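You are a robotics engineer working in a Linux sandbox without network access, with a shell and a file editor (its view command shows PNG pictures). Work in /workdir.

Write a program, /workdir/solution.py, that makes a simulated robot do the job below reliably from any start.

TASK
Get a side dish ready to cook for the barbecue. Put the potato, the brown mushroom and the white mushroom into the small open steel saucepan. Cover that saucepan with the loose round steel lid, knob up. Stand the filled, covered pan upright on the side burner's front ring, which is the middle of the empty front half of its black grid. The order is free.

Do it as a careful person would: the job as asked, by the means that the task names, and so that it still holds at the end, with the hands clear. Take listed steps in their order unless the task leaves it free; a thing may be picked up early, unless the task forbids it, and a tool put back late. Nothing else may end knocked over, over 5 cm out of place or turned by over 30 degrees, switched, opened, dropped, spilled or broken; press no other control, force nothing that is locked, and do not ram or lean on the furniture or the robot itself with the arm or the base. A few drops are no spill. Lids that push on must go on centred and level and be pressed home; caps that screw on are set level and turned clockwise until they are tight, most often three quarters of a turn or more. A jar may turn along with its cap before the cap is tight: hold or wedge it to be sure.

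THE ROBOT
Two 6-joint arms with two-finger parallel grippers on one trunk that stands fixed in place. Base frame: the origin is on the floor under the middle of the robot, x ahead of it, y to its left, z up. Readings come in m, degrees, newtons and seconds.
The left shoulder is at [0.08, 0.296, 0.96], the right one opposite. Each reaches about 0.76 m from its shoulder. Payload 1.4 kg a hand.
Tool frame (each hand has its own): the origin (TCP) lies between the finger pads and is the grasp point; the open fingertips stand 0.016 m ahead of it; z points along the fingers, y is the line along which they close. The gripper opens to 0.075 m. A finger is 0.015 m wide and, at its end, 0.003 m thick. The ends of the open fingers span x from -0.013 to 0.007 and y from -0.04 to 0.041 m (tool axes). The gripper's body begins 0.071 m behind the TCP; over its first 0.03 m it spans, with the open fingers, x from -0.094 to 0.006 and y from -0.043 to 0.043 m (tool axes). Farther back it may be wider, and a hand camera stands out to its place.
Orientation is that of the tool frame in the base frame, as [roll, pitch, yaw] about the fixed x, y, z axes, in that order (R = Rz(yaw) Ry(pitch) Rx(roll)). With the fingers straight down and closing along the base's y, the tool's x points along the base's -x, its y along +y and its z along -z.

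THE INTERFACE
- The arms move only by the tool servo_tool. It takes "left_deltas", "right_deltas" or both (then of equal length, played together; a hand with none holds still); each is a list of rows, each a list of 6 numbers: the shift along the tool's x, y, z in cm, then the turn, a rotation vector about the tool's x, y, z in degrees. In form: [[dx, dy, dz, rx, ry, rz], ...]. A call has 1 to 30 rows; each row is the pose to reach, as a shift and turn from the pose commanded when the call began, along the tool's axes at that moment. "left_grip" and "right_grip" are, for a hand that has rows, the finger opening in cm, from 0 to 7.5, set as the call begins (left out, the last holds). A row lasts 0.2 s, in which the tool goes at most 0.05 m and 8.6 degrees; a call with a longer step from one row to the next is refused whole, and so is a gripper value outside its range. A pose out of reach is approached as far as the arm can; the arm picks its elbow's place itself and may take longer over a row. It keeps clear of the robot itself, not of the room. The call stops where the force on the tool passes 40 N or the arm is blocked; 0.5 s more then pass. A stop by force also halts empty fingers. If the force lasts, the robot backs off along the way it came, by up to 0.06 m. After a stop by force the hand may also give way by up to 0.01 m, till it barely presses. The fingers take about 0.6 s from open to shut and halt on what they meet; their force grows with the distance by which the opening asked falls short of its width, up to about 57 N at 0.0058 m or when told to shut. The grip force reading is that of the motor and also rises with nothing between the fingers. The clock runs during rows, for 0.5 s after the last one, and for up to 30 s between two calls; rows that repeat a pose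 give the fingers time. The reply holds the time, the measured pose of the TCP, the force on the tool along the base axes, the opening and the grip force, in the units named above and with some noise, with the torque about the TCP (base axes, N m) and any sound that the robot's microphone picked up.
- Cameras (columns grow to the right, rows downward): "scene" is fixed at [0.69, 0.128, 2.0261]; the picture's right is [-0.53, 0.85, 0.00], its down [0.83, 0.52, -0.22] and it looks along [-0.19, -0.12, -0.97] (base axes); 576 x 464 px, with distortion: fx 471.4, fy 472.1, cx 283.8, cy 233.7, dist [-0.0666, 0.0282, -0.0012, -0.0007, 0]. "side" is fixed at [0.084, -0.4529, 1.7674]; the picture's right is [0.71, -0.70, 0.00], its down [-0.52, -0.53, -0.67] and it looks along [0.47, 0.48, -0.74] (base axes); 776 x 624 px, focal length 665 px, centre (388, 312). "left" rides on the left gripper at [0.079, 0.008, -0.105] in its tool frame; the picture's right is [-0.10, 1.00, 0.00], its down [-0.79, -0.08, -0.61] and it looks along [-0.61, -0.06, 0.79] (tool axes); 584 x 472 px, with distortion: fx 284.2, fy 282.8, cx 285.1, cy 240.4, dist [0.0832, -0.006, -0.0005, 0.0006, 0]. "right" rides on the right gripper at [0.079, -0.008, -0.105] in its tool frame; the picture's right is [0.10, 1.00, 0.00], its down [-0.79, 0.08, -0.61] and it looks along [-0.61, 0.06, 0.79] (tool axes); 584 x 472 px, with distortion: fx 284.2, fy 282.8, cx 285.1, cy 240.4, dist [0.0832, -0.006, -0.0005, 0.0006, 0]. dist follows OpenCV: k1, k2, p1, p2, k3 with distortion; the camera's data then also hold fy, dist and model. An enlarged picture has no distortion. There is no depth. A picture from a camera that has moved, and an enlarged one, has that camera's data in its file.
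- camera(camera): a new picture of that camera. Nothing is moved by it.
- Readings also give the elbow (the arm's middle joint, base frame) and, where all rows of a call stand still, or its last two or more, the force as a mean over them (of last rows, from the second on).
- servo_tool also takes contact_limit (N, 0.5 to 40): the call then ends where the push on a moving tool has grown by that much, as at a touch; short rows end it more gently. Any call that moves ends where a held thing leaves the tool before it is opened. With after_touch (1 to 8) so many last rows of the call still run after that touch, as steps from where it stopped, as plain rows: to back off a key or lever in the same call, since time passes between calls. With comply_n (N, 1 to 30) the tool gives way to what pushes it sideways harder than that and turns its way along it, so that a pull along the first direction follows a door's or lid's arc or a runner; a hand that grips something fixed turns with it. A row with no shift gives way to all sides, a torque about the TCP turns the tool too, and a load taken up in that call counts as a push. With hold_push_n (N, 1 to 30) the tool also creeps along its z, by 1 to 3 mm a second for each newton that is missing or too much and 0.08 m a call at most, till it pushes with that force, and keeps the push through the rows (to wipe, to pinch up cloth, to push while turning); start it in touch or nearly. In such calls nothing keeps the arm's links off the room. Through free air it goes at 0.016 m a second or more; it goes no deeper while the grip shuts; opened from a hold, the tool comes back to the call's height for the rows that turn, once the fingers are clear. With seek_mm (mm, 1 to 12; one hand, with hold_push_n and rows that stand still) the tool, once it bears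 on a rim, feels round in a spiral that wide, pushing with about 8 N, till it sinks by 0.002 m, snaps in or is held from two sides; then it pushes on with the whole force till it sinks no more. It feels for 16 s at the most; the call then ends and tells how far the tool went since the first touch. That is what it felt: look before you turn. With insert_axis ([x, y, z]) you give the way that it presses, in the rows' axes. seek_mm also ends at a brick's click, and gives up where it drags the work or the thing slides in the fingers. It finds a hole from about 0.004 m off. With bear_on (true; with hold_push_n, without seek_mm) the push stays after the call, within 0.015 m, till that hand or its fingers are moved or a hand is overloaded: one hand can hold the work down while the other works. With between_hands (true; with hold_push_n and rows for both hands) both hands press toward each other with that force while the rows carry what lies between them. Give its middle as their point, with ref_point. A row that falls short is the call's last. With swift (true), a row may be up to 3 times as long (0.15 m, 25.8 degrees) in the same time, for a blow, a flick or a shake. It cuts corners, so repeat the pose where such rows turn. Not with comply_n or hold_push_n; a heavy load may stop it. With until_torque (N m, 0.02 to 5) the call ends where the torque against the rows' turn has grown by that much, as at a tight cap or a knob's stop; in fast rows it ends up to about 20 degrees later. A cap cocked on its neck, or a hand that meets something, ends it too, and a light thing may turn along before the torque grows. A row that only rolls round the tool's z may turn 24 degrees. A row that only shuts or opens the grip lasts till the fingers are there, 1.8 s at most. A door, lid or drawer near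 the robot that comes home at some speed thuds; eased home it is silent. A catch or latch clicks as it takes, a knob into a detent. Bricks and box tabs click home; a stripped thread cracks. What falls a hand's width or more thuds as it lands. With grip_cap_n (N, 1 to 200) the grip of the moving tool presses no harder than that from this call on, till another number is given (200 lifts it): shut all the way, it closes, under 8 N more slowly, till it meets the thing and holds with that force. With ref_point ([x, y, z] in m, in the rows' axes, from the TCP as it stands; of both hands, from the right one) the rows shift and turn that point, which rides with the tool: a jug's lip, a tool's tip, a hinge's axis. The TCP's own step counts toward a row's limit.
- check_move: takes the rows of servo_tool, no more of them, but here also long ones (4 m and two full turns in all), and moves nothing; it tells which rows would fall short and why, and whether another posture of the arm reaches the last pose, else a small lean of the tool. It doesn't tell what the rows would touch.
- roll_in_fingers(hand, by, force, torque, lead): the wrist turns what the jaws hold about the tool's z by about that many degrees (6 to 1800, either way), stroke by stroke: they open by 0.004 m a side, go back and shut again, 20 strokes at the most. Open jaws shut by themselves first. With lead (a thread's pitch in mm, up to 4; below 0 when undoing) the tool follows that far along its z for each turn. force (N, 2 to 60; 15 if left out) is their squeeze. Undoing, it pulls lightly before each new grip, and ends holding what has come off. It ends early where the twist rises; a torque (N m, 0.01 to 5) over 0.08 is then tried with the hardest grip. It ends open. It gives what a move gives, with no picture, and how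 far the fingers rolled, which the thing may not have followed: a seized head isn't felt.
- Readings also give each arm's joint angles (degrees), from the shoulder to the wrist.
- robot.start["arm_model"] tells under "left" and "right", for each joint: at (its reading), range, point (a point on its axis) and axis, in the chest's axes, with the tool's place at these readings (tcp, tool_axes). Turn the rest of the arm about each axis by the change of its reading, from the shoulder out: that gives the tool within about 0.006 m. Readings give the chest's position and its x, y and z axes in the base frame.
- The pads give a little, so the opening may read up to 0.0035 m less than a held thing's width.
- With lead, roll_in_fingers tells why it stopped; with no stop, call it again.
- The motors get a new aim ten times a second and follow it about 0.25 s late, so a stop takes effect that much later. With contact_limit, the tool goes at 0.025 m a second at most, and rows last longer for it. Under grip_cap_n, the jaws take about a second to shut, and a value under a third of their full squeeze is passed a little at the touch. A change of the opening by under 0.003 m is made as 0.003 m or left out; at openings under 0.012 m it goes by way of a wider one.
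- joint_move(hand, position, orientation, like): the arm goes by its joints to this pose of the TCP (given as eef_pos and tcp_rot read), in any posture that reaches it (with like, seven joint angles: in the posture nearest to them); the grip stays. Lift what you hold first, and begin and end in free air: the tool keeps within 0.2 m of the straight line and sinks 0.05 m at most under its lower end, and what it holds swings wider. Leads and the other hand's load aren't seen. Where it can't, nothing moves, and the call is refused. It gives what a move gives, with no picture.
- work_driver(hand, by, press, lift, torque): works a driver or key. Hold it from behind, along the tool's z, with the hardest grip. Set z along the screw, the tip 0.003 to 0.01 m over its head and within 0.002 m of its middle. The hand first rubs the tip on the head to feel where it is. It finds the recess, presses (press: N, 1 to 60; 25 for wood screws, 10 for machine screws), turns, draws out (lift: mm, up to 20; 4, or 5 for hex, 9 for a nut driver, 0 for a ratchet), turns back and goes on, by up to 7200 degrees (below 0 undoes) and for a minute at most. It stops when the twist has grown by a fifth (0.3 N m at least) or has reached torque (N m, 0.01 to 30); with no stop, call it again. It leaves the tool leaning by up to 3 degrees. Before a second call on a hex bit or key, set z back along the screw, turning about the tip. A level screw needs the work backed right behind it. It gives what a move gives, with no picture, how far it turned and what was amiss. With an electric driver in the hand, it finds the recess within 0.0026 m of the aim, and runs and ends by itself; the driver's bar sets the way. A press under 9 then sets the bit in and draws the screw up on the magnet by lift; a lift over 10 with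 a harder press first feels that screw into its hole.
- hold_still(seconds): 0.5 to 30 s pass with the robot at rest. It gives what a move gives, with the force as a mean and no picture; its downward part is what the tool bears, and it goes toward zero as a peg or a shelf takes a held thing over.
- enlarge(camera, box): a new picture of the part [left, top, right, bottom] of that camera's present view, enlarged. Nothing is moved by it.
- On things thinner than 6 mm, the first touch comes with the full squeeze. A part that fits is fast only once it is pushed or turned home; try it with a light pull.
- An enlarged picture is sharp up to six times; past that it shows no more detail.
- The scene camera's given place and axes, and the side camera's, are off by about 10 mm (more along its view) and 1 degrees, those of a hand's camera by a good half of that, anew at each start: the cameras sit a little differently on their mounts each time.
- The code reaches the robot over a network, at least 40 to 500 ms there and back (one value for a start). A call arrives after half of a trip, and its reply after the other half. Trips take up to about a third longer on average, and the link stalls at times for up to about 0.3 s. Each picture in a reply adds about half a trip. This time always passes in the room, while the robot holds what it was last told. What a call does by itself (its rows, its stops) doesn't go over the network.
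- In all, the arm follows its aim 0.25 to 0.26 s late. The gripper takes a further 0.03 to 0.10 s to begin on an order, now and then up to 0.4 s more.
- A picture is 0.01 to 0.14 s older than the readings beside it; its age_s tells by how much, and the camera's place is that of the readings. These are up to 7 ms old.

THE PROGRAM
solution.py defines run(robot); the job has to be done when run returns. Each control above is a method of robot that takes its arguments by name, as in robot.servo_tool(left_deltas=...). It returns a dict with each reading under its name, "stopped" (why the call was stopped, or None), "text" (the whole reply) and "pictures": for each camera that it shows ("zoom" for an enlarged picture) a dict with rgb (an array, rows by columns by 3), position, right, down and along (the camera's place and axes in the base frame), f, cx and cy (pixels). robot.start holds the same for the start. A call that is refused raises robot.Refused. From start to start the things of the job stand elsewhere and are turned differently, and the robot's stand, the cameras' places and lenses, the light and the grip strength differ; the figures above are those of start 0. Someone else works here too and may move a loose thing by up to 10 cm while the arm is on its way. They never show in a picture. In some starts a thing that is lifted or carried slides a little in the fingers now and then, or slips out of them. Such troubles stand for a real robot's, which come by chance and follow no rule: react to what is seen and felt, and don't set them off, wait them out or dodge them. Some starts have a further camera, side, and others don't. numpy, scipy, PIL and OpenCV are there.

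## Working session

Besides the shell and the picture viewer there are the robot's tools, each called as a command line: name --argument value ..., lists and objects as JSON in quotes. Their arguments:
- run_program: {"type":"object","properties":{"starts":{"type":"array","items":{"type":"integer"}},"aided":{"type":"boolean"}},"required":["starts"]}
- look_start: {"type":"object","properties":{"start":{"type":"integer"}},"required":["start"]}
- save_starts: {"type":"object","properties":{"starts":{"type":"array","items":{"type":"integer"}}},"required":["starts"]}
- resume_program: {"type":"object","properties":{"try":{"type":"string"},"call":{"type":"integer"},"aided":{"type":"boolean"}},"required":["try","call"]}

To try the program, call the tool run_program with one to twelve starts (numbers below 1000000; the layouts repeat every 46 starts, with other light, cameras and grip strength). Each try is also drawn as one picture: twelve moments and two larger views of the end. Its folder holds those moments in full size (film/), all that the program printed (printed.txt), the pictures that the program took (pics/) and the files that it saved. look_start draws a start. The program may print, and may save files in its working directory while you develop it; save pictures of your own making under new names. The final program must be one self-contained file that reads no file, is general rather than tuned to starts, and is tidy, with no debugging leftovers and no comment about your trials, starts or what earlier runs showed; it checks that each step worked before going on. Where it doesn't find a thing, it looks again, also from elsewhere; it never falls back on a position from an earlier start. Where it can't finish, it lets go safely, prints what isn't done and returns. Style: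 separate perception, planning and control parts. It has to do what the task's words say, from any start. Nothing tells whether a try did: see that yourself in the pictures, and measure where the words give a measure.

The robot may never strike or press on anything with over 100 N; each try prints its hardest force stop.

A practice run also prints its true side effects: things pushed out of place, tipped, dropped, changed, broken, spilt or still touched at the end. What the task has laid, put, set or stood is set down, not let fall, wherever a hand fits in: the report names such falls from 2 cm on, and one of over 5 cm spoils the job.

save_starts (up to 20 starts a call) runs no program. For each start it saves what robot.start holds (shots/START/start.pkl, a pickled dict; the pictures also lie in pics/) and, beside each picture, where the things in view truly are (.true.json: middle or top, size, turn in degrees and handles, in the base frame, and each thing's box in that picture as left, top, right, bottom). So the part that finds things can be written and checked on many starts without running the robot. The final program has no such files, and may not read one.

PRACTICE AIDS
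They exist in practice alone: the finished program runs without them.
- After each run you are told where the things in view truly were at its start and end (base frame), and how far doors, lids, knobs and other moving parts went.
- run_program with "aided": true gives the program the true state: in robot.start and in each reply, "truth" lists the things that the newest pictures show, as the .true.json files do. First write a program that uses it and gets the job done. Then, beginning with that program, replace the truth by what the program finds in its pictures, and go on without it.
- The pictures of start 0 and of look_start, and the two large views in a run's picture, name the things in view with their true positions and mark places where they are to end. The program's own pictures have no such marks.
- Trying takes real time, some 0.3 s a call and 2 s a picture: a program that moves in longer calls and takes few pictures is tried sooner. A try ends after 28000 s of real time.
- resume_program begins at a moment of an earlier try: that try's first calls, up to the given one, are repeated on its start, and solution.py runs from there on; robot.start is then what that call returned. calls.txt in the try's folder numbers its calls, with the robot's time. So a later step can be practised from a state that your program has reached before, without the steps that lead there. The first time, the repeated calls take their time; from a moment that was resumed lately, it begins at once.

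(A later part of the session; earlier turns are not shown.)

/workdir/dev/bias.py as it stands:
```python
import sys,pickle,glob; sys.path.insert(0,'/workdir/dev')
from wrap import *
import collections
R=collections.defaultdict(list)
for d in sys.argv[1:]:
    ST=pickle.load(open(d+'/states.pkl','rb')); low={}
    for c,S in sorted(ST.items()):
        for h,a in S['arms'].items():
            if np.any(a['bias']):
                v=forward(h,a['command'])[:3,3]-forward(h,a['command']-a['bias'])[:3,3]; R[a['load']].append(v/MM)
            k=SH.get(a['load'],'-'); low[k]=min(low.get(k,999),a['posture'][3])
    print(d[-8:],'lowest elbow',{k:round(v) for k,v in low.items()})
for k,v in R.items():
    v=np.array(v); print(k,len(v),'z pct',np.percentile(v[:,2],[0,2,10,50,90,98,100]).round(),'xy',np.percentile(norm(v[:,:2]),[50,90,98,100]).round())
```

run_program --starts '[26,13,25,11,3,5,14,19]' --aided true

```text
start 26: the program ran to its end; ended at 501 s after 266 calls; force stops 0; side effects: none; picture: runs/055_start26/film.png
truly, at the start (base frame, m): mushroom middle [0.524, 0.224, 0.942], turned -45.0 degrees; small saucepan middle [0.477, 0.093, 0.986], turned -167.0 degrees; mushroom middle [0.602, 0.242, 0.942], turned -45.0 degrees; potato middle [0.592, -0.028, 0.946], turned -45.0 degrees; small saucepan lid middle [0.761, -0.25, 0.939], turned -88.0 degrees; front ring top [0.563, 0.474, 0.948], turned -77.0 degrees; rear ring knob middle [0.39, 0.395, 0.766], turned to 0.0 degrees (shut 0.0, open 180.0); side burner igniter button middle [0.39, 0.46, 0.828], slid to -0.0 (shut 0.0, open 0.005); front ring knob middle [0.362, 0.516, 0.761], turned to 0.0 degrees (shut 0.0, open 180.0); side burner drip tray middle [0.568, 0.485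, 0.65], slid to 0.0 (shut 0.0, open 0.36)
truly, at the end (base frame, m): mushroom middle [0.574, 0.445, 0.974], turned -28.0 degrees; small saucepan middle [0.49, 0.43, 1.014], turned -144.0 degrees; mushroom middle [0.527, 0.471, 0.975], turned -9.0 degrees; potato middle [0.579, 0.508, 0.979], turned -13.0 degrees; small saucepan lid middle [0.563, 0.48, 1.054], turned -17.0 degrees; front ring top [0.563, 0.474, 0.948], turned -77.0 degrees
truly, parts that move: rear ring knob turns from 0 (shut) to 180 (open) degrees: 0 at the start, 0 to 0 on the way, 0 at the end; side burner igniter button slides from 0 (shut) to 5 (open) mm: -0 at the start, -0 to -0 on the way, -0 at the end; front ring knob turns from 0 (shut) to 180 (open) degrees: 0 at the start, 0 to 0 on the way, 0 at the end; side burner drip tray slides from 0 (shut) to 360 (open) mm: 0 at the start, 0 to 0 on the way, 0 at the end
12 PLAN l P PotatoIntoPan 3
58 PLAN l B MushroomIntoPan 5
100 PLAN l W MushroomIntoPan 6
153 PLAN r L OnPan 4
153 SLIDE 37,73,-90,-1 0.0
175 PLAN r L OnPan 3
227 PLAN l S OnRing 0
266 Done: the filled and covered saucepan stands on the front ring.
cpu 162 clock 500.0 calls 267

start 13: the program ran to its end; ended at 554 s after 258 calls; force stops 0; side effects: none; picture: runs/055_start13/film.png
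truly, at the start (base frame, m): mushroom middle [0.488, 0.047, 0.942], turned -45.0 degrees; small saucepan middle [0.441, -0.084, 0.986], turned -167.0 degrees; mushroom middle [0.566, 0.065, 0.942], turned -45.0 degrees; potato middle [0.557, -0.204, 0.946], turned -45.0 degrees; small saucepan lid middle [0.764, -0.327, 0.939], turned 176.0 degrees; front ring top [0.528, 0.297, 0.948], turned -77.0 degrees; side burner igniter button middle [0.355, 0.283, 0.828], slid to -0.0 (shut 0.0, open 0.005); rear ring knob middle [0.355, 0.219, 0.766], turned to 0.0 degrees (shut 0.0, open 180.0); front ring knob middle [0.327, 0.34, 0.761], turned to 0.0 degrees (shut 0.0, open 180.0); side burner drip tray middle [0.533, 0.309, 0.65], slid to 0.0 (shut 0.0, open 0.36); pan support middle [0.696, 0.346, 0.911], turned -77.0 degrees
truly, at the end (base frame, m): mushroom middle [0.507, 0.332, 0.991], turned -57.0 degrees; small saucepan middle [0.437, 0.283, 1.014], turned -172.0 degrees; mushroom middle [0.493, 0.273, 0.972], turned -47.0 degrees; potato middle [0.546, 0.302, 0.977], turned 59.0 degrees; small saucepan lid middle [0.527, 0.298, 1.054], turned 172.0 degrees; front ring top [0.528, 0.297, 0.948], turned -77.0 degrees; side burner igniter button middle [0.355, 0.283, 0.828], slid to -0.0 (shut 0.0, open 0.005); front ring knob middle [0.327, 0.34, 0.761], turned to 0.0 degrees (shut 0.0, open 180.0); rear ring knob middle [0.355, 0.219, 0.766], turned to 0.0 degrees (shut 0.0, open 180.0)
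truly, parts that move: side burner igniter button slides from 0 (shut) to 5 (open) mm: -0 at the start, -0 to -0 on the way, -0 at the end; rear ring knob turns from 0 (shut) to 180 (open) degrees: 0 at the start, 0 to 0 on the way, 0 at the end; front ring knob turns from 0 (shut) to 180 (open) degrees: 0 at the start, 0 to 0 on the way, 0 at the end; side burner drip tray slides from 0 (shut) to 360 (open) mm: 0 at the start, 0 to 0 on the way, 0 at the end
12 PLAN r P PotatoIntoPan 3
50 PLAN r B MushroomIntoPan 5
105 PLAN l W MushroomIntoPan 9
149 PLAN r L OnPan 17
149 SLIDE 9,72,-90,0 0.1
175 PLAN r L OnPan 1
222 PLAN l S OnRing 1
258 Done: the filled and covered saucepan stands on the front ring.
cpu 158 clock 552.3 calls 259

start 25: the program ran to its end; ended at 569 s after 301 calls; force stops 0; side effects: none; picture: runs/055_start25/film.png
truly, at the start (base frame, m): mushroom middle [0.524, 0.082, 0.942], turned -45.0 degrees; small saucepan middle [0.477, -0.049, 0.986], turned -167.0 degrees; mushroom middle [0.602, 0.1, 0.942], turned -45.0 degrees; potato middle [0.688, -0.153, 0.946], turned 116.0 degrees; small saucepan lid middle [0.768, -0.317, 0.939], turned -173.0 degrees; front ring top [0.563, 0.333, 0.948], turned -77.0 degrees; side burner igniter button middle [0.39, 0.318, 0.828], slid to -0.0 (shut 0.0, open 0.005); rear ring knob middle [0.39, 0.254, 0.766], turned to 0.0 degrees (shut 0.0, open 180.0); front ring knob middle [0.362, 0.375, 0.761], turned to 0.0 degrees (shut 0.0, open 180.0); side burner drip tray middle [0.568, 0.344, 0.65], slid to 0.0 (shut 0.0, open 0.36); pan support middle [0.732, 0.382, 0.911], turned -77.0 degrees
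truly, at the end (base frame, m): mushroom middle [0.592, 0.304, 0.994], turned 62.0 degrees; small saucepan middle [0.602, 0.253, 1.014], turned -67.0 degrees; mushroom middle [0.547, 0.308, 0.972], turned 19.0 degrees; potato middle [0.568, 0.357, 0.978], turned 163.0 degrees; small saucepan lid middle [0.565, 0.337, 1.054], turned -73.0 degrees; front ring top [0.563, 0.333, 0.948], turned -77.0 degrees; side burner igniter button middle [0.39, 0.318, 0.828], slid to -0.0 (shut 0.0, open 0.005); rear ring knob middle [0.39, 0.254, 0.766], turned to 0.0 degrees (shut 0.0, open 180.0); front ring knob middle [0.362, 0.375, 0.761], turned to 0.0 degrees (shut 0.0, open 180.0)
truly, parts that move: side burner igniter button slides from 0 (shut) to 5 (open) mm: -0 at the start, -0 to -0 on the way, -0 at the end; rear ring knob turns from 0 (shut) to 180 (open) degrees: 0 at the start, 0 to 0 on the way, 0 at the end; front ring knob turns from 0 (shut) to 180 (open) degrees: 0 at the start, 0 to 0 on the way, 0 at the end; side burner drip tray slides from 0 (shut) to 360 (open) mm: 0 at the start, 0 to 0 on the way, 0 at the end
12 PLAN r P PotatoIntoPan 25
53 PLAN r P PotatoIntoPan 2
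94 PLAN r B MushroomIntoPan 9
145 PLAN l W MushroomIntoPan 10
187 PLAN r L OnPan 21
187 SLIDE -15,72,90,0 0.1
213 PLAN r L OnPan 1
265 PLAN l S OnRing 1
301 Done: the filled and covered saucepan stands on the front ring.
cpu 195 clock 568.0 calls 302

start 11: the program ran to its end; ended at 457 s after 237 calls; force stops 0; side effects: none; picture: runs/055_start11/film.png
truly, at the start (base frame, m): mushroom middle [0.559, 0.047, 0.942], turned -45.0 degrees; small saucepan middle [0.512, -0.084, 0.986], turned -167.0 degrees; mushroom middle [0.637, 0.065, 0.942], turned -45.0 degrees; potato middle [0.627, -0.204, 0.946], turned -45.0 degrees; small saucepan lid middle [0.714, -0.348, 0.939], turned 50.0 degrees; front ring top [0.599, 0.297, 0.948], turned -77.0 degrees; side burner igniter button middle [0.425, 0.283, 0.828], slid to -0.0 (shut 0.0, open 0.005); front ring knob middle [0.398, 0.34, 0.761], turned to 0.0 degrees (shut 0.0, open 180.0); rear ring knob middle [0.426, 0.219, 0.766], turned to 0.0 degrees (shut 0.0, open 180.0); side burner drip tray middle [0.604, 0.309, 0.65], slid to 0.0 (shut 0.0, open 0.36); right igniter button middle [0.204, 0.703, 0.822], slid to -0.0 (shut 0.0, open 0.005)
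truly, at the end (base frame, m): mushroom middle [0.565, 0.322, 0.974], turned -45.0 degrees; small saucepan middle [0.511, 0.275, 1.014], turned -163.0 degrees; mushroom middle [0.587, 0.339, 0.997], turned -77.0 degrees; potato middle [0.622, 0.305, 0.978], turned -93.0 degrees; small saucepan lid middle [0.6, 0.299, 1.054], turned 54.0 degrees; front ring top [0.599, 0.297, 0.948], turned -77.0 degrees; front ring knob middle [0.398, 0.34, 0.761], turned to 0.0 degrees (shut 0.0, open 180.0); rear ring knob middle [0.426, 0.219, 0.766], turned to 0.0 degrees (shut 0.0, open 180.0)
truly, parts that move: side burner igniter button slides from 0 (shut) to 5 (open) mm: -0 at the start, -0 to -0 on the way, -0 at the end; front ring knob turns from 0 (shut) to 180 (open) degrees: 0 at the start, 0 to 0 on the way, 0 at the end; rear ring knob turns from 0 (shut) to 180 (open) degrees: 0 at the start, 0 to 0 on the way, 0 at the end; side burner drip tray slides from 0 (shut) to 360 (open) mm: 0 at the start, 0 to 0 on the way, 0 at the end; right igniter button slides from 0 (shut) to 5 (open) mm: -0 at the start, -0 to -0 on the way, -0 at the end
12 PLAN r P PotatoIntoPan 5
55 PLAN r B MushroomIntoPan 8
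99 PLAN l W MushroomIntoPan 14
151 PLAN r L OnPan 1
196 PLAN l S OnRing 1
237 Done: the filled and covered saucepan stands on the front ring.
cpu 162 clock 456.0 calls 238

start 3: the program ran to its end; ended at 650 s after 320 calls; force stops 0; side effects: none; picture: runs/055_start3/film.png
truly, at the start (base frame, m): mushroom middle [0.559, 0.118, 0.942], turned -45.0 degrees; small saucepan middle [0.512, -0.013, 0.986], turned -167.0 degrees; mushroom middle [0.637, 0.136, 0.942], turned -45.0 degrees; potato middle [0.627, -0.134, 0.946], turned -45.0 degrees; small saucepan lid middle [0.769, -0.256, 0.939], turned 180.0 degrees; front ring top [0.599, 0.368, 0.948], turned -77.0 degrees; side burner igniter button middle [0.425, 0.353, 0.828], slid to -0.0 (shut 0.0, open 0.005); rear ring knob middle [0.426, 0.289, 0.766], turned to 0.0 degrees (shut 0.0, open 180.0); front ring knob middle [0.398, 0.41, 0.761], turned to 0.0 degrees (shut 0.0, open 180.0); side burner drip tray middle [0.604, 0.379, 0.65], slid to 0.0 (shut 0.0, open 0.36)
truly, at the end (base frame, m): mushroom middle [0.585, 0.405, 0.975], turned 0.0 degrees; small saucepan middle [0.507, 0.343, 1.014], turned -162.0 degrees; mushroom middle [0.554, 0.368, 0.975], turned -47.0 degrees; potato middle [0.615, 0.356, 0.978], turned 63.0 degrees; small saucepan lid middle [0.595, 0.373, 1.054], turned -168.0 degrees; front ring top [0.599, 0.368, 0.948], turned -77.0 degrees; side burner igniter button middle [0.425, 0.353, 0.828], slid to -0.0 (shut 0.0, open 0.005); rear ring knob middle [0.426, 0.289, 0.766], turned to 0.0 degrees (shut 0.0, open 180.0); front ring knob middle [0.398, 0.41, 0.761], turned to 0.0 degrees (shut 0.0, open 180.0)
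truly, parts that move: side burner igniter button slides from 0 (shut) to 5 (open) mm: -0 at the start, -0 to -0 on the way, -0 at the end; rear ring knob turns from 0 (shut) to 180 (open) degrees: 0 at the start, 0 to 0 on the way, 0 at the end; front ring knob turns from 0 (shut) to 180 (open) degrees: 0 at the start, 0 to 0 on the way, 0 at the end; side burner drip tray slides from 0 (shut) to 360 (open) mm: 0 at the start, 0 to 0 on the way, 0 at the end
12 PLAN r P PotatoIntoPan 16
57 PLAN r P PotatoIntoPan 7
105 PLAN l W MushroomIntoPan 11
152 PLAN r B MushroomIntoPan 10
208 PLAN r L OnPan 36
208 SLIDE 23,72,90,-26 1.2
234 PLAN r L OnPan 1
282 PLAN l S OnRing 1
320 Done: the filled and covered saucepan stands on the front ring.
cpu 203 clock 648.6 calls 321

start 5: the program ran to its end; ended at 472 s after 237 calls; force stops 0; side effects: none; picture: runs/055_start5/film.png
truly, at the start (base frame, m): mushroom middle [0.524, 0.153, 0.942], turned -45.0 degrees; small saucepan middle [0.477, 0.022, 0.986], turned -167.0 degrees; mushroom middle [0.602, 0.171, 0.942], turned -45.0 degrees; potato middle [0.613, -0.139, 0.946], turned 143.0 degrees; small saucepan lid middle [0.703, -0.253, 0.939], turned -49.0 degrees; front ring top [0.563, 0.403, 0.948], turned -77.0 degrees; side burner igniter button middle [0.39, 0.389, 0.828], slid to -0.0 (shut 0.0, open 0.005); rear ring knob middle [0.39, 0.325, 0.766], turned to 0.0 degrees (shut 0.0, open 180.0); front ring knob middle [0.362, 0.446, 0.761], turned to 0.0 degrees (shut 0.0, open 180.0); side burner drip tray middle [0.568, 0.415, 0.65], slid to 0.0 (shut 0.0, open 0.36)
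truly, at the end (base frame, m): mushroom middle [0.578, 0.369, 0.972], turned -67.0 degrees; small saucepan middle [0.479, 0.37, 1.014], turned -157.0 degrees; mushroom middle [0.525, 0.399, 0.972], turned -25.0 degrees; potato middle [0.572, 0.423, 0.978], turned 157.0 degrees; small saucepan lid middle [0.563, 0.405, 1.054], turned -20.0 degrees; front ring top [0.563, 0.403, 0.948], turned -77.0 degrees; side burner igniter button middle [0.39, 0.389, 0.828], slid to -0.0 (shut 0.0, open 0.005); rear ring knob middle [0.39, 0.325, 0.766], turned to 0.0 degrees (shut 0.0, open 180.0); front ring knob middle [0.362, 0.446, 0.761], turned to 0.0 degrees (shut 0.0, open 180.0)
truly, parts that move: side burner igniter button slides from 0 (shut) to 5 (open) mm: -0 at the start, -0 to -0 on the way, -0 at the end; rear ring knob turns from 0 (shut) to 180 (open) degrees: 0 at the start, 0 to 0 on the way, 0 at the end; front ring knob turns from 0 (shut) to 180 (open) degrees: 0 at the start, 0 to 0 on the way, 0 at the end; side burner drip tray slides from 0 (shut) to 360 (open) mm: 0 at the start, 0 to 0 on the way, 0 at the end
12 PLAN l P PotatoIntoPan 10
58 PLAN l B MushroomIntoPan 5
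104 PLAN l W MushroomIntoPan 7
148 PLAN r L OnPan 1
197 PLAN l S OnRing 0
237 Done: the filled and covered saucepan stands on the front ring.
cpu 160 clock 470.9 calls 238

start 14: the program ran to its end; ended at 523 s after 261 calls; force stops 0; side effects: none; picture: runs/055_start14/film.png
truly, at the start (base frame, m): mushroom middle [0.524, 0.153, 0.942], turned -45.0 degrees; small saucepan middle [0.477, 0.022, 0.986], turned -167.0 degrees; mushroom middle [0.602, 0.171, 0.942], turned -45.0 degrees; potato middle [0.592, -0.098, 0.946], turned -45.0 degrees; small saucepan lid middle [0.764, -0.255, 0.939], turned -100.0 degrees; front ring top [0.563, 0.403, 0.948], turned -77.0 degrees; side burner igniter button middle [0.39, 0.389, 0.828], slid to -0.0 (shut 0.0, open 0.005); rear ring knob middle [0.39, 0.325, 0.766], turned to 0.0 degrees (shut 0.0, open 180.0); front ring knob middle [0.362, 0.446, 0.761], turned to 0.0 degrees (shut 0.0, open 180.0); side burner drip tray middle [0.568, 0.415, 0.65], slid to 0.0 (shut 0.0, open 0.36)
truly, at the end (base frame, m): mushroom middle [0.579, 0.443, 0.973], turned 13.0 degrees; small saucepan middle [0.484, 0.363, 1.014], turned -151.0 degrees; mushroom middle [0.538, 0.437, 0.992], turned -28.0 degrees; potato middle [0.566, 0.393, 0.977], turned -3.0 degrees; small saucepan lid middle [0.564, 0.406, 1.054], turned -81.0 degrees; front ring top [0.563, 0.403, 0.948], turned -77.0 degrees; side burner igniter button middle [0.39, 0.389, 0.828], slid to -0.0 (shut 0.0, open 0.005); rear ring knob middle [0.39, 0.325, 0.766], turned to 0.0 degrees (shut 0.0, open 180.0); front ring knob middle [0.362, 0.446, 0.761], turned to 0.0 degrees (shut 0.0, open 180.0)
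truly, parts that move: side burner igniter button slides from 0 (shut) to 5 (open) mm: -0 at the start, -0 to -0 on the way, -0 at the end; rear ring knob turns from 0 (shut) to 180 (open) degrees: 0 at the start, 0 to 0 on the way, 0 at the end; front ring knob turns from 0 (shut) to 180 (open) degrees: 0 at the start, 0 to 0 on the way, 0 at the end; side burner drip tray slides from 0 (shut) to 360 (open) mm: 0 at the start, 0 to 0 on the way, 0 at the end
12 PLAN l P PotatoIntoPan 5
53 PLAN r B MushroomIntoPan 8
81 STOP stopped in row 1 (right hand): the held thing left the tool; the commanded pose is now the measured one
110 PLAN l W MushroomIntoPan 9
160 PLAN r L OnPan 5
160 SLIDE -2,72,90,-1 0.1
181 PLAN r L OnPan 1
225 PLAN l S OnRing 0
261 Done: the filled and covered saucepan stands on the front ring.
cpu 161 clock 521.8 calls 262

start 19: the program ran to its end; ended at 525 s after 266 calls; force stops 0; side effects: none; picture: runs/055_start19/film.png
truly, at the start (base frame, m): mushroom middle [0.559, 0.047, 0.942], turned -45.0 degrees; small saucepan middle [0.512, -0.084, 0.986], turned -167.0 degrees; mushroom middle [0.637, 0.065, 0.942], turned -45.0 degrees; potato middle [0.627, -0.204, 0.946], turned -45.0 degrees; small saucepan lid middle [0.792, -0.287, 0.939], turned -100.0 degrees; front ring top [0.599, 0.297, 0.948], turned -77.0 degrees; side burner igniter button middle [0.425, 0.283, 0.828], slid to -0.0 (shut 0.0, open 0.005); front ring knob middle [0.398, 0.34, 0.761], turned to 0.0 degrees (shut 0.0, open 180.0); rear ring knob middle [0.426, 0.219, 0.766], turned to 0.0 degrees (shut 0.0, open 180.0); side burner drip tray middle [0.604, 0.309, 0.65], slid to 0.0 (shut 0.0, open 0.36); right igniter button middle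 [0.204, 0.703, 0.822], slid to -0.0 (shut 0.0, open 0.005)
truly, at the end (base frame, m): mushroom middle [0.584, 0.343, 0.988], turned 16.0 degrees; small saucepan middle [0.509, 0.278, 1.014], turned -163.0 degrees; mushroom middle [0.556, 0.304, 0.988], turned -38.0 degrees; potato middle [0.614, 0.311, 0.977], turned 39.0 degrees; small saucepan lid middle [0.596, 0.303, 1.054], turned -84.0 degrees; front ring top [0.599, 0.297, 0.948], turned -77.0 degrees; side burner igniter button middle [0.425, 0.283, 0.828], slid to -0.0 (shut 0.0, open 0.005); front ring knob middle [0.398, 0.34, 0.761], turned to 0.0 degrees (shut 0.0, open 180.0); rear ring knob middle [0.426, 0.219, 0.766], turned to 0.0 degrees (shut 0.0, open 180.0)
truly, parts that move: side burner igniter button slides from 0 (shut) to 5 (open) mm: -0 at the start, -0 to -0 on the way, -0 at the end; front ring knob turns from 0 (shut) to 180 (open) degrees: 0 at the start, 0 to 0 on the way, 0 at the end; rear ring knob turns from 0 (shut) to 180 (open) degrees: 0 at the start, 0 to 0 on the way, 0 at the end; side burner drip tray slides from 0 (shut) to 360 (open) mm: 0 at the start, 0 to 0 on the way, 0 at the end; right igniter button slides from 0 (shut) to 5 (open) mm: -0 at the start, -0 to -0 on the way, -0 at the end
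12 PLAN r P PotatoIntoPan 7
64 PLAN r B MushroomIntoPan 11
109 PLAN l W MushroomIntoPan 14
157 PLAN r L OnPan 62
157 SLIDE -7,72,90,-11 0.3
182 PLAN r L OnPan 1
224 PLAN l S OnRing 1
266 Done: the filled and covered saucepan stands on the front ring.
cpu 170 clock 524.3 calls 267
```

```bash
cd /workdir && python3 dev/moves.py runs/055_* && python3 dev/bias.py runs/055_* | head -8; grep -H LETGO runs/055_*/dbg.txt | awk '{split($1,a,"/"); k=a[2]; s[k]=s[k]" "$3 $5} END{for(k in s) print k, s[k]}'
```

```text
055_start11 
055_start13 168 L(-71,1,1) y0 []
055_start14 175 L(-61,-1,0) y0 []
055_start19 175 L(-95,12,1) y0 []
055_start25 206 L(-75,2,0) y0 []
055_start26 168 L(-69,2,0) y0 []
/055_start3 228 L(-72,27,-1) y-2 []
/055_start5 
_start11 lowest elbow {'-': 41, 'P': 39, 'B': 40, 'W': 35, 'L': 51, 'S': 107}
_start13 lowest elbow {'-': 49, 'P': 47, 'B': 48, 'W': 37, 'L': 47, 'S': 118}
_start14 lowest elbow {'-': 34, 'P': 37, 'B': 34, 'W': 40, 'L': 47, 'S': 114}
_start19 lowest elbow {'-': 47, 'P': 35, 'B': 37, 'W': 41, 'L': 45, 'S': 109}
_start25 lowest elbow {'-': 37, 'P': 35, 'B': 38, 'W': 36, 'L': 55, 'S': 79}
_start26 lowest elbow {'-': 46, 'P': 45, 'B': 46, 'W': 38, 'L': 28, 'S': 113}
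5_start3 lowest elbow {'-': 39, 'P': 36, 'W': 38, 'B': 35, 'L': 44, 'S': 102}
5_start5 lowest elbow {'-': 34, 'P': 28, 'B': 43, 'W': 37, 'L': 46, 'S': 110}
055_start3  P0 P19 W17 B10 L0 S0
055_start5  P8 B7 W15 L0 S0
055_start11  P6 B12 W21 L0 S0
055_start13  P7 B8 W15 L0 S0
055_start14  P5 B4 W20 L0 S0
055_start25  P0 P7 B15 W20 L0 S0
055_start26  P10 B11 W11 L0 S0
055_start19  P17 B16 W25 L0 S0
```

```bash
cd /workdir && ls && ls runs | tail -5 && wc -l src/*.py dev/sol.py && cat solution.py && cat dev/build.py
```

```text
dev
pics
runs
shots
solution.py
src
start0
055_start19
055_start25
055_start26
055_start3
055_start5
   183 src/a_geometry.py
   425 src/b_shapes.py
   300 src/c_vision.py
   303 src/d_world.py
   352 src/e_planning.py
   127 src/f_control.py
   341 src/g_job.py
  2031 dev/sol.py
  4062 total
import sys; sys.path.insert(0,'/workdir/dev')
from wrap import *
def run(robot): guarded(robot,sol.run)
import glob
open('/workdir/dev/sol.py','w').write(''.join(open(f).read() for f in sorted(glob.glob('/workdir/src/*.py'))))
```

```bash
cd /workdir && cat src/g_job.py
```

```text
class Worker:
    """One hand at work: it takes things up and sets them down, guided by the cameras."""
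    LOOKOUT = np.array([0, -20, 90, 82, 0, 0]) * DEG
    WORST_COST, HEAVY, SLACK = 150, 5.0, 0.45

    def __init__(self, world, hand):
        self.world, self.hand, self.arm = world, hand, world.arms[hand]
        self.way_out, self.opening = None, Gripper.WIDE
        self.awake = self.at_rest = self.alarmed = False

    def get_ready(self):
        if not self.awake:
            self.wake()
        elif not self.at_rest:
            self.recover()

    def wake(self):
        """Brings the hand up to its lookout and calibrates its camera."""
        arm, world = self.arm, self.world
        world.calibrate_mount(self.hand, world.robot.start["pictures"][self.hand])
        if arm.pose[2, 3] < 0.97:
            arm.move(drawn_back(self.hand, arm.pose, 0.02, 0.985 - arm.pose[2, 3]), 0.12)
        self.park()
        world.calibrate_mount(self.hand, world.robot.camera(camera=self.hand)["pictures"][self.hand])
        self.awake = True

    def way(self, start, end):
        arm, world = self.arm, self.world
        load = world.things.get(arm.load)
        return plan_way(self.hand, start, end, round(arm.opening, 2), world.standing(), load, arm.grip)[1]

    def park(self, swing=0.0):
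        self.arm.bias, self.way_out, self.at_rest = np.zeros(6), None, False
        self.arm.follow(self.way(self.arm.pose, forward(self.hand, self.LOOKOUT + [swing, 0, 0, 0, 0, 0])))
        self.arm.anchor()
        self.at_rest = True

    def step_aside(self, angle):
        """Swings the arm outward about its base, so that it hides other things and sees other things."""
        arm, swing = self.arm, angle if self.hand == "left" else -angle
        if not arm.load:
            self.park(swing)
        elif arm.weight < self.HEAVY:
            base = shift(*ARM_BASE[self.hand])
            high = lifted(self.hand, arm.pose, 0.01, max(COUNTER + 0.19 - arm.pose[2, 3], 0))
            arm.move(high)
            arm.follow(base @ turn("z", np.linspace(0, swing, 12)) @ inverse(base) @ high)

    def watch(self, name, overhead=False):
        """Corrects the estimates round a thing. A doubt of the hand's camera alone is heeded once."""
        close = self.world.look_at(name, self.hand) if name != "side burner" else None
        above = self.world.look_at(name, "scene") if overhead or close is False else None
        if above is False or close is False and above is None and not self.alarmed:
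            self.alarmed = True
            raise Trouble(f"the {name} is not where it was")

    def revise(self, family, row):
        cost, row = replan(family, row)
        if cost > self.WORST_COST:
            raise Trouble(f"the {family.name} cannot be moved as planned")
        return row

    def go(self, pose, speed=0.05):
        self.arm.move(pose, speed)
        self.arm.settle(pose)

    def holds(self, name):
        """Whether the fingers press on something of the thing's width."""
        return 0.68 < self.arm.opening / self.world[name].width < 1.25 and self.arm.presses(self.SLACK)

    def approach(self, family, row):
        """Brings the hand to the thing in stages, with a look after each; returns the revised row."""
        arm, name = self.arm, family.name

        def stage(fraction):
            target, stand_off = family.poses(row[None])
            return between(stand_off[0], target[0], [fraction])[0]

        self.opening, self.at_rest = family.opening, False
        arm.set_fingers(self.opening)
        way = self.way(arm.pose, stage(0))
        arm.follow(way[:max(np.argmax(norm(way[:, :3, 3] - way[-1, :3, 3]) < 0.08), 2)])
        self.watch(name, overhead=True)
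        row = self.revise(family, row)
        arm.follow(self.way(arm.pose, stage(0)))
        arm.settle(stage(0))
        self.watch(name, overhead=True)
        row = self.revise(family, row)
        self.way_out = stage(0)
        for fraction in (0.5, 1):
            self.go(stage(fraction))
            self.watch(name)
        arm.settle(stage(1))
        return row

    def slide(self, slide, row):
        arm, world = self.arm, self.world
        row = self.approach(slide, row)
        pull = slide.pulls(row[None])[0]
        nip, stand_off = (poses[0] for poses in slide.poses(row[None]))
        arm.set_fingers(0, slide.SQUEEZE)
        if not 0.005 < arm.opening < 0.022:
            raise Trouble("the fingers did not close on the lid")
        world.put(world["lid"].at(pull @ world["lid"].pose), spread(10, 1, 1, 3))
        self.way_out = None
        arm.move(pull @ nip, 0.04)
        arm.set_fingers(self.opening)
        arm.move(pull @ stand_off)
        self.park()

    def transfer(self, transfer, row):
        row = self.approach(transfer, row)
        self.grip(transfer.name)
        self.deliver(transfer.place, transfer.split(row)[1])

    def deliver(self, place, row=None):
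        self.at_rest = False
        self.set_down(place, self.carry_to(place, row))
        self.park()
        self.alarmed = False

    def grip(self, name):
        """Closes the fingers, which centres the thing between them."""
        arm, world, thing = self.arm, self.world, self.world[name]
        if thing.soft_width:
            arm.pinch(thing.soft_width)
        else:
            arm.set_fingers(0, thing.squeeze)
        if not self.holds(name):
            raise Trouble(f"the fingers did not close on the {name}")
        grip = inverse(arm.pose) @ thing.pose
        held_point = min(carry(grip, thing.grip_points(np.linspace(0, 1, 21))), key=norm)
        arm.grip, arm.load = shift(0, -held_point[1], 0) @ grip, name
        world.belief.reset(name, 2.5 * thing.creep)
        world.look_at(name, self.hand)

    def carry_to(self, place, row):
        """Lifts the thing and takes it to the entry of its place; a heavy one without a halt."""
        arm, thing = self.arm, self.world[self.arm.load]
        cost, row = plan(place) if row is None else replan(place, row)
        if cost > 4:
            cost, row = min((cost, row), plan(place), key=lambda option: option[0])
        if cost > self.WORST_COST:
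            raise Trouble(f"the {thing.name} cannot be set down as it is held")
        heavy = thing.weight > self.HEAVY
        clear = lifted(self.hand, arm.pose, 0.005, 0.065 if heavy else 0.035)
        way = self.way(clear, place.poses(row[None])[1][0])
        arm.weight, arm.weight_point = thing.weight, carry(arm.grip, thing.weight_point[None])[0]
        self.way_out = None
        self.world.belief.loosen(thing.name, 1.5 * thing.creep)
        arm.follow(np.vstack([between(arm.pose, clear, np.linspace(0, 0.9, 8)), way]), at_once=heavy)
        return row

    def set_down(self, place, row):
        """Lowers the thing in stages, with a look before each; a heavy one is let go only once it stands."""
        arm, world, name = self.arm, self.world, self.arm.load
        heavy = arm.weight > self.HEAVY

        def stage(fraction):
            release, entry = place.poses(row[None])
            return between(entry[0], release[0], [fraction])[0]

        for fraction in (0, 0.45, 0.75) if heavy else (0, 0.5, 0.85, 1):
            if not self.holds(name):
                raise Trouble(f"the {name} has slipped out")
            self.watch(place.base, overhead=fraction == 0 or not isinstance(place, IntoPan))
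            row = self.revise(place, row)
            self.way_out = stage(0)
            self.go(stage(fraction), 0.04)
        self.watch(place.base, overhead=not isinstance(place, IntoPan))
        if heavy:
            arm.weight, arm.bias = 0.0, np.zeros(6)
            arm.move(stage(1), 0.02)
            arm.relax()
        else:
            arm.settle(stage(1))
        self.way_out = place.exits(arm.pose, stage(0))
        self.opening = max(place.opening, arm.opening + place.LOOSENING)
        self.let_go(place.rest_level(world[name].pose))
        arm.move(self.way_out)

    def let_go(self, level):
        """Opens the fingers; the thing is expected at that level under them."""
        arm, world = self.arm, self.world
        thing = world[arm.load].tumbled()
        arm.load, arm.weight = None, 0.0
        world.put(thing.resting(*thing.position[:2], heading(thing.pose), level - thing.rest_height), thing.unrest)
        if world.knows("saucepan"):
            world.stow_vegetables()
        arm.set_fingers(self.opening)

    def recover(self):
        """After trouble: finds out whether the hand still holds its thing, and backs away."""
        arm, world = self.arm, self.world
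        if arm.load:
            thing = world[arm.load]
            arm.wait(1.5)
            if not self.holds(thing.name):
                self.let_go(world.floor_under(thing) + thing.rest_height)
        else:
            arm.relax()
            arm.set_fingers(self.opening)
        way_out, self.way_out = self.way_out, None
        if way_out is not None:
            arm.move(way_out)
        if not arm.load:
            self.park()
        self.at_rest = True

    def put_away(self):
        """Frees the hand: it sets its thing on the counter, or else lowers it where it is."""
        arm, world = self.arm, self.world
        if arm.load:
            try:
                self.deliver(OnCounter(world, self.hand, arm.load))
            except (Trouble, world.robot.Refused):
                self.recover()
        if arm.load:
            thing = world[arm.load]
            level = world.floor_under(thing) + thing.rest_height
            arm.weight = 0.0
            arm.move(raised(arm.pose, level - thing.position[2]), 0.03)
            self.way_out = arm.pose @ shift(0, 0, -0.06)
            self.let_go(level)
            self.recover()


# ----------------------------------------------------------------------------------------------
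# The job
# ----------------------------------------------------------------------------------------------

class Job:
    MOST_STEPS, GOOD_COST, FAIR_COST = 18, 4, 8
    MUSHROOMS = ("brown mushroom", "white mushroom")

    def __init__(self, robot):
        self.world = World(robot, {hand: Arm(robot, hand) for hand in HANDS})
        self.workers = {hand: Worker(self.world, hand) for hand in HANDS}
        self.troubles = (Trouble, robot.Refused)
        self.easings = {"potato": 1, "lid": 3}

    def survey(self):
        """Finds all things; where one is not found, the arms step aside and the hands' cameras help."""
        world, fresh = self.world, not self.world.knows("side burner")
        for thing in world.standing("side burner"):
            world.belief.loosen(thing.name, spread(2, 0, 0, 2))
        for angle in np.array([0, 25, -20]) * DEG:
            if angle:
                for worker in self.workers.values():
                    worker.step_aside(angle)
            world.search("scene")
            if world.is_standing("saucepan"):
                world.inspect_pan()
            for hand in HANDS:
                if angle and world.unknown():
                    world.search(hand)
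            if not world.unknown():
                break
        else:
            raise Trouble("not found: " + ", ".join(world.unknown()))
        if fresh:
            for hand in HANDS:
                world.look_at("saucepan", hand)

    def open_steps(self):
        """What is not done yet, in order: each thing with the kind of its place."""
        world = self.world
        steps = [("potato", PotatoIntoPan), *((name, MushroomIntoPan) for name in self.MUSHROOMS), ("lid", OnPan)]
        steps = [(name, place_kind) for name, place_kind in steps if name not in world.riders]
        if not world.is_standing("saucepan") or norm(world["saucepan"].position - world["side burner"].ring) > 0.02:
            steps.append(("saucepan", OnRing))
        return steps

    def best_transfer(self, steps):
        """The cost, the row and the family of the best way to do one of some steps; the nearer hand comes first."""
        options = []
        for name, place_kind in steps:
            distances = {hand: norm(self.world[name].position - ARM_BASE[hand]) for hand in HANDS}
            for rank, hand in enumerate(sorted(HANDS, key=distances.get)):
                if (rank == 0 or distances[hand] < 0.8) and all(option[0] > self.GOOD_COST for option in options):
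                    transfer = Transfer(self.world, hand, name, place_kind)
                    options.append((*plan(transfer), transfer))
        return min(options, key=lambda option: option[0])

    def ease(self, name, hand, cost):
        """Slides a far lid nearer, or lays an awkward potato better; tells whether it did."""
        worker = self.workers[hand]
        if not self.easings.get(name) or self.world.floor_under(self.world[name]) > COUNTER:
            return False
        if name == "lid" and cost > self.GOOD_COST:
            family, act = Slide(self.world, hand), worker.slide
        elif name == "potato" and cost > self.FAIR_COST:
            family, act = Transfer(self.world, hand, name, OnCounter), worker.transfer
        else:
            return False
        easing_cost, row = plan(family)
        if easing_cost < cost:
            act(family, row)
            self.easings[name] -= 1
        return easing_cost < cost

    def do_next(self, steps):
        for hand, worker in self.workers.items():
            if worker.arm.load:
                name = worker.arm.load
                return worker.deliver(dict(steps)[name](self.world, hand, name))
        cost, row, transfer = self.best_transfer([step for step in steps if step[1] is steps[0][1]])
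        if not self.ease(transfer.name, transfer.hand, cost):
            if cost > Worker.WORST_COST:
                raise Trouble(f"the {transfer.name} is out of reach")
            self.workers[transfer.hand].transfer(transfer, row)

    def run(self):
        for _ in range(self.MOST_STEPS):
            try:
                for worker in self.workers.values():
                    worker.get_ready()
                self.survey()
                if not self.open_steps():
                    print("Done: the filled and covered saucepan stands on the front ring.")
                    return
                self.do_next(self.open_steps())
            except self.troubles as trouble:
                print(f"Trouble: {trouble}.")
        self.give_up()

    def give_up(self):
        for worker in self.workers.values():
            try:
                worker.get_ready()
                worker.put_away()
            except self.troubles as trouble:
                print(f"Trouble: {trouble}.")
        for name, place_kind in self.open_steps():
            print(f"Not done: the {name} is not {place_kind.words}.")


def run(robot):
    Job(robot).run()
```

```bash
cd /workdir && python3 dev/build.py && cp dev/sol.py solution.py && cat dev/wrap.py | head -120
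```

```text
"""Logging wrapper for development runs: details go to dbg.txt, fit overlays to look_NNN.jpg."""
import sys,pickle,traceback,time; sys.path.insert(0,'/workdir/dev')
import sol
from util import *
DBG=[None]
def dbg(*a):
    if DBG[0] is None: DBG[0]=open('dbg.txt','w')
    print(len(SPY[0].log)-1,*a,file=DBG[0],flush=True)
def say(*a): dbg(*a); print(len(SPY[0].log)-1,*a)
class Spy:
    def __init__(s,robot): s.r=robot; s.start=robot.start; s.Refused=robot.Refused; s.log=[('start',{},robot.start)]; s.truth={}; s.last=dict(robot.start); s.keep(robot.start)
    def keep(s,o):
        if o.get('truth'): s.truth=o['truth']
    def __getattr__(s,name):
        def call(**k):
            o=getattr(s.r,name)(**k); s.log.append((name,k,o)); s.last.update(o); s.keep(o)
            if o.get('stopped'): say('STOP',o['stopped'][:110])
            if name=='servo_tool' and 'out of reach' in o['text']: say('REACH',o['text'][o['text'].find('out of reach')-20:][:150])
            for key in o:
                if 'sound' in key or 'heard' in key: say('SOUND',key,o[key])
            return o
        return call
OVER=[True]; SPY=[None]; LAST=[None]; STATES={}
_search=sol.OutlineFit.search
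def search(self,*a,**k):
    r=_search(self,*a,**k); LAST[0]=(self,r,overlay(self,r) if OVER[0] else None); return r
sol.OutlineFit.search=search
def overlay(f,r):
    im=(255*(f.picture.rgb[...,::-1]/255.)**.8).astype(np.uint8).copy(); im[f.picture.hidden>0]=(im[f.picture.hidden>0]*.7+[50,0,0]).astype(np.uint8)
    im=dots(f.picture,f.linearise(f.mean)[0],col=(0,0,255),im=im)
    return dots(f.picture,f.linearise(r.parameters)[0],im=im)
def patch(cls,name):
    def deco(f):
        old=getattr(cls,name); setattr(cls,name,lambda *a,**k:f(old,*a,**k))
    return deco
SH={'side burner':'G','saucepan':'S','lid':'L','potato':'P','brown mushroom':'B','white mushroom':'W'}
ints=lambda v:','.join('%d'%x for x in np.round(v))
COUNT={}
@patch(sol.World,'match')
def _(old,self,picture,camera,names,*a,**k):
    ref=lambda:self.arms[camera].pose if camera!='scene' else self.eye(camera)
    before={n:inverse(ref())@self[n].pose for n in names}; R=ref()[:3,:3]
    out=old(self,picture,camera,names,*a,**k); f,r,im=LAST[0]; n=len(SPY[0].log)-1; COUNT[n]=COUNT.get(n,-1)+1
    cv2.imwrite('look_%03d%s.jpg'%(n,' abcdefghijklmnop'[COUNT[n]].strip()),im if camera=='scene' else im[::-1,::-1])
    dbg('  look',camera[0],' '.join('%s%d/%d(%s)'%(SH[m],s*100,c,ints(R@((inverse(ref())@self[m].pose)[:3,3]-before[m][:3,3])/MM)) for m,s,c in zip(names,r.support,r.seen) if c>5),'WEAK '+''.join(SH[n] for n in out if not out[n]) if not all(out.values()) else '')
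    return out
@patch(sol.World,'take')
def _(old,self,*a,**k):
    p=old(self,*a,**k); STATES[len(SPY[0].log)-1]=freeze(self); return p
def freeze(W):
    return dict(things={n:t.pose for n,t in W.things.items()},tumbled=[n for n,t in W.things.items() if isinstance(t,TumbledMushroom)],riders=dict(W.riders),cov=W.belief.covariance.copy(),scene=W.scene.pose,mounts=dict(W.mounts),last=dict(W.last_joints),
                arms={h:{k:v for k,v in vars(a).items() if k!='robot'} for h,a in W.arms.items()})
BASE=make_things(); BALLS={n:t.tumbled() for n,t in BASE.items()}
def thaw(W,S):
    for n,p in S['things'].items():
        if n in S.get('tumbled',[]): W.things[n]=BALLS[n].at(p)
        else: W.things[n]=BASE[n].at(p)
    W.riders=dict(S['riders']); W.things['saucepan'].lid=W.things['lid'].at(W.riders['lid']) if 'lid' in W.riders else None
    W.belief.covariance=S['cov'].copy(); W.scene.pose=S['scene']; W.mounts=dict(S['mounts']); W.last_joints=dict(S['last'])
    for h,a in W.arms.items(): vars(a).update(S['arms'][h])
def truth_line(W):
    T=SPY[0].truth; out=[]
    if not T: return ''
    pan=[t for t in T if t['name']=='small saucepan']
    if not pan: return ''
    y=pan[0]['yaw']*DEG; c=np.array(pan[0]['centre'])-.093*np.array([np.cos(y),np.sin(y),0]); c[2]=pan[0]['foot_top_z'][0]
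    for t in T:
        if t['name'] in('potato','mushroom','small saucepan lid'): out.append('%s %s top%d t%d'%({'potato':'P','mushroom':'M'}.get(t['name'],'L'),ints((t['centre']-c)/MM),round((t['foot_top_z'][1]-c[2])/MM),t['tilt']))
        if t['name']=='front ring': out.append('ring %s'%ints((t['top']-c)/MM))
    return 'pan %s y%d | '%(ints(c/MM),pan[0]['yaw'])+' | '.join(out)
@patch(sol.Job,'survey')
def _(old,self):
    old(self); W=self.world; pan=W['saucepan']
    dbg('SURVEY est  pan %s y%d | '%(ints(pan.position/MM),heading(pan.pose)/DEG)+' | '.join('%s %s'%(SH[n],ints((W[n].position-pan.position)/MM)) for n in W.things if n not in('saucepan','side burner') and n not in W.unknown()),'| ring',ints((W['side burner'].ring-pan.position)/MM))
    dbg('SURVEY true',truth_line(W))
@patch(sol.Worker,'recover')
def _(old,self):
    dbg('RECOVER'); old(self)
@patch(sol,'fit_place')
def _(old,pic,thing,*a,**k):
    out=old(pic,thing,*a,**k); dbg('   cand',SH[thing.name],'%.2f'%out[0],ints(out[1].position/MM),'y%d'%(heading(out[1].pose)/DEG)); return out
@patch(sol.Job,'best_transfer')
def _(old,self,*a):
    cost,row,t=out=old(self,*a); say('PLAN',t.pick.hand[0],SH[t.pick.name],type(t.place).__name__,'%.0f'%cost); dbg('  row',ints(row[:3]/DEG),ints(row[3:5]/MM),row[5:].round(3)); return out
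@patch(sol.Worker,'slide')
def _(old,self,f,row): say('SLIDE',ints(row/DEG),'%.1f'%f.cost(row[None])[0]); old(self,f,row)
@patch(sol.Worker,'let_go')
def _(old,self,level):
    t=self.world[self.arm.load]; dbg('LETGO',SH[t.name],'fall %.0f'%((t.position[2]-level)/MM)); old(self,level)
sol.print=lambda *a:say(*a)
@patch(sol,'replan')
def _(old,f,row):
    out=old(f,row); dbg('  replan %.1f'%out[0]); return out
@patch(sol,'plan_way')
def _(old,*a,**k):
    out=old(*a,**k); dbg('  way %.1f'%out[0]); return out
@patch(sol.Arm,'set_fingers')
def _(old,self,*a,**k):
    old(self,*a,**k); dbg('  fingers',a,'->',self.opening)
@patch(sol.Arm,'settle')
def _(old,self,pose,*a,**k):
    e0=change_between(self.pose,pose); old(self,pose,*a,**k); dbg('  settle',ints(e0/U6),'->',ints(change_between(self.pose,pose)/U6))
def guarded(robot,body):
    SPY[0]=spy=Spy(robot); t0=time.process_time()
    try: body(spy)
    except Exception: traceback.print_exc(file=sys.stdout)
    finally:
        print('cpu',round(time.process_time()-t0),'clock',spy.last['clock'],'calls',len(spy.log)); pickle.dump(spy.log,open('log.pkl','wb')); pickle.dump(STATES,open('states.pkl','wb'))
def snap(spy,name,cam,point,half=.16):
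    pic=Picture.from_reply(spy.start['pictures'][cam]); u=pic.project(np.array([point]))[0]; h=half*pic.focal[0]/norm(point-pic.pose[:3,3])
    box=[int(max(0,u[0]-h)),int(max(0,u[1]-h)),int(min(pic.size[0],u[0]+h)),int(min(pic.size[1],u[1]+h))]
    cv2.imwrite('snap_%03d_%s.jpg'%(len(spy.log),name),spy.enlarge(camera=cam,box=box)['pictures']['zoom']['rgb'][...,::-1])
def resumed(robot,run,call):
    """A job in the state that an earlier run had at its last look up to that call."""
    L=pickle.load(open('/workdir/runs/%s/log.pkl'%run,'rb')); ST=pickle.load(open('/workdir/runs/%s/states.pkl'%run,'rb'))
    robot.start=L[0][2]; job=Job(robot); thaw(job.world,ST[max(k for k in ST if k<=call)])
    for w in job.workers.values(): w.awake=w.at_rest=True
    for a in job.world.arms.values():
        a.note(robot.hold_still(seconds=.5))
    return job
```

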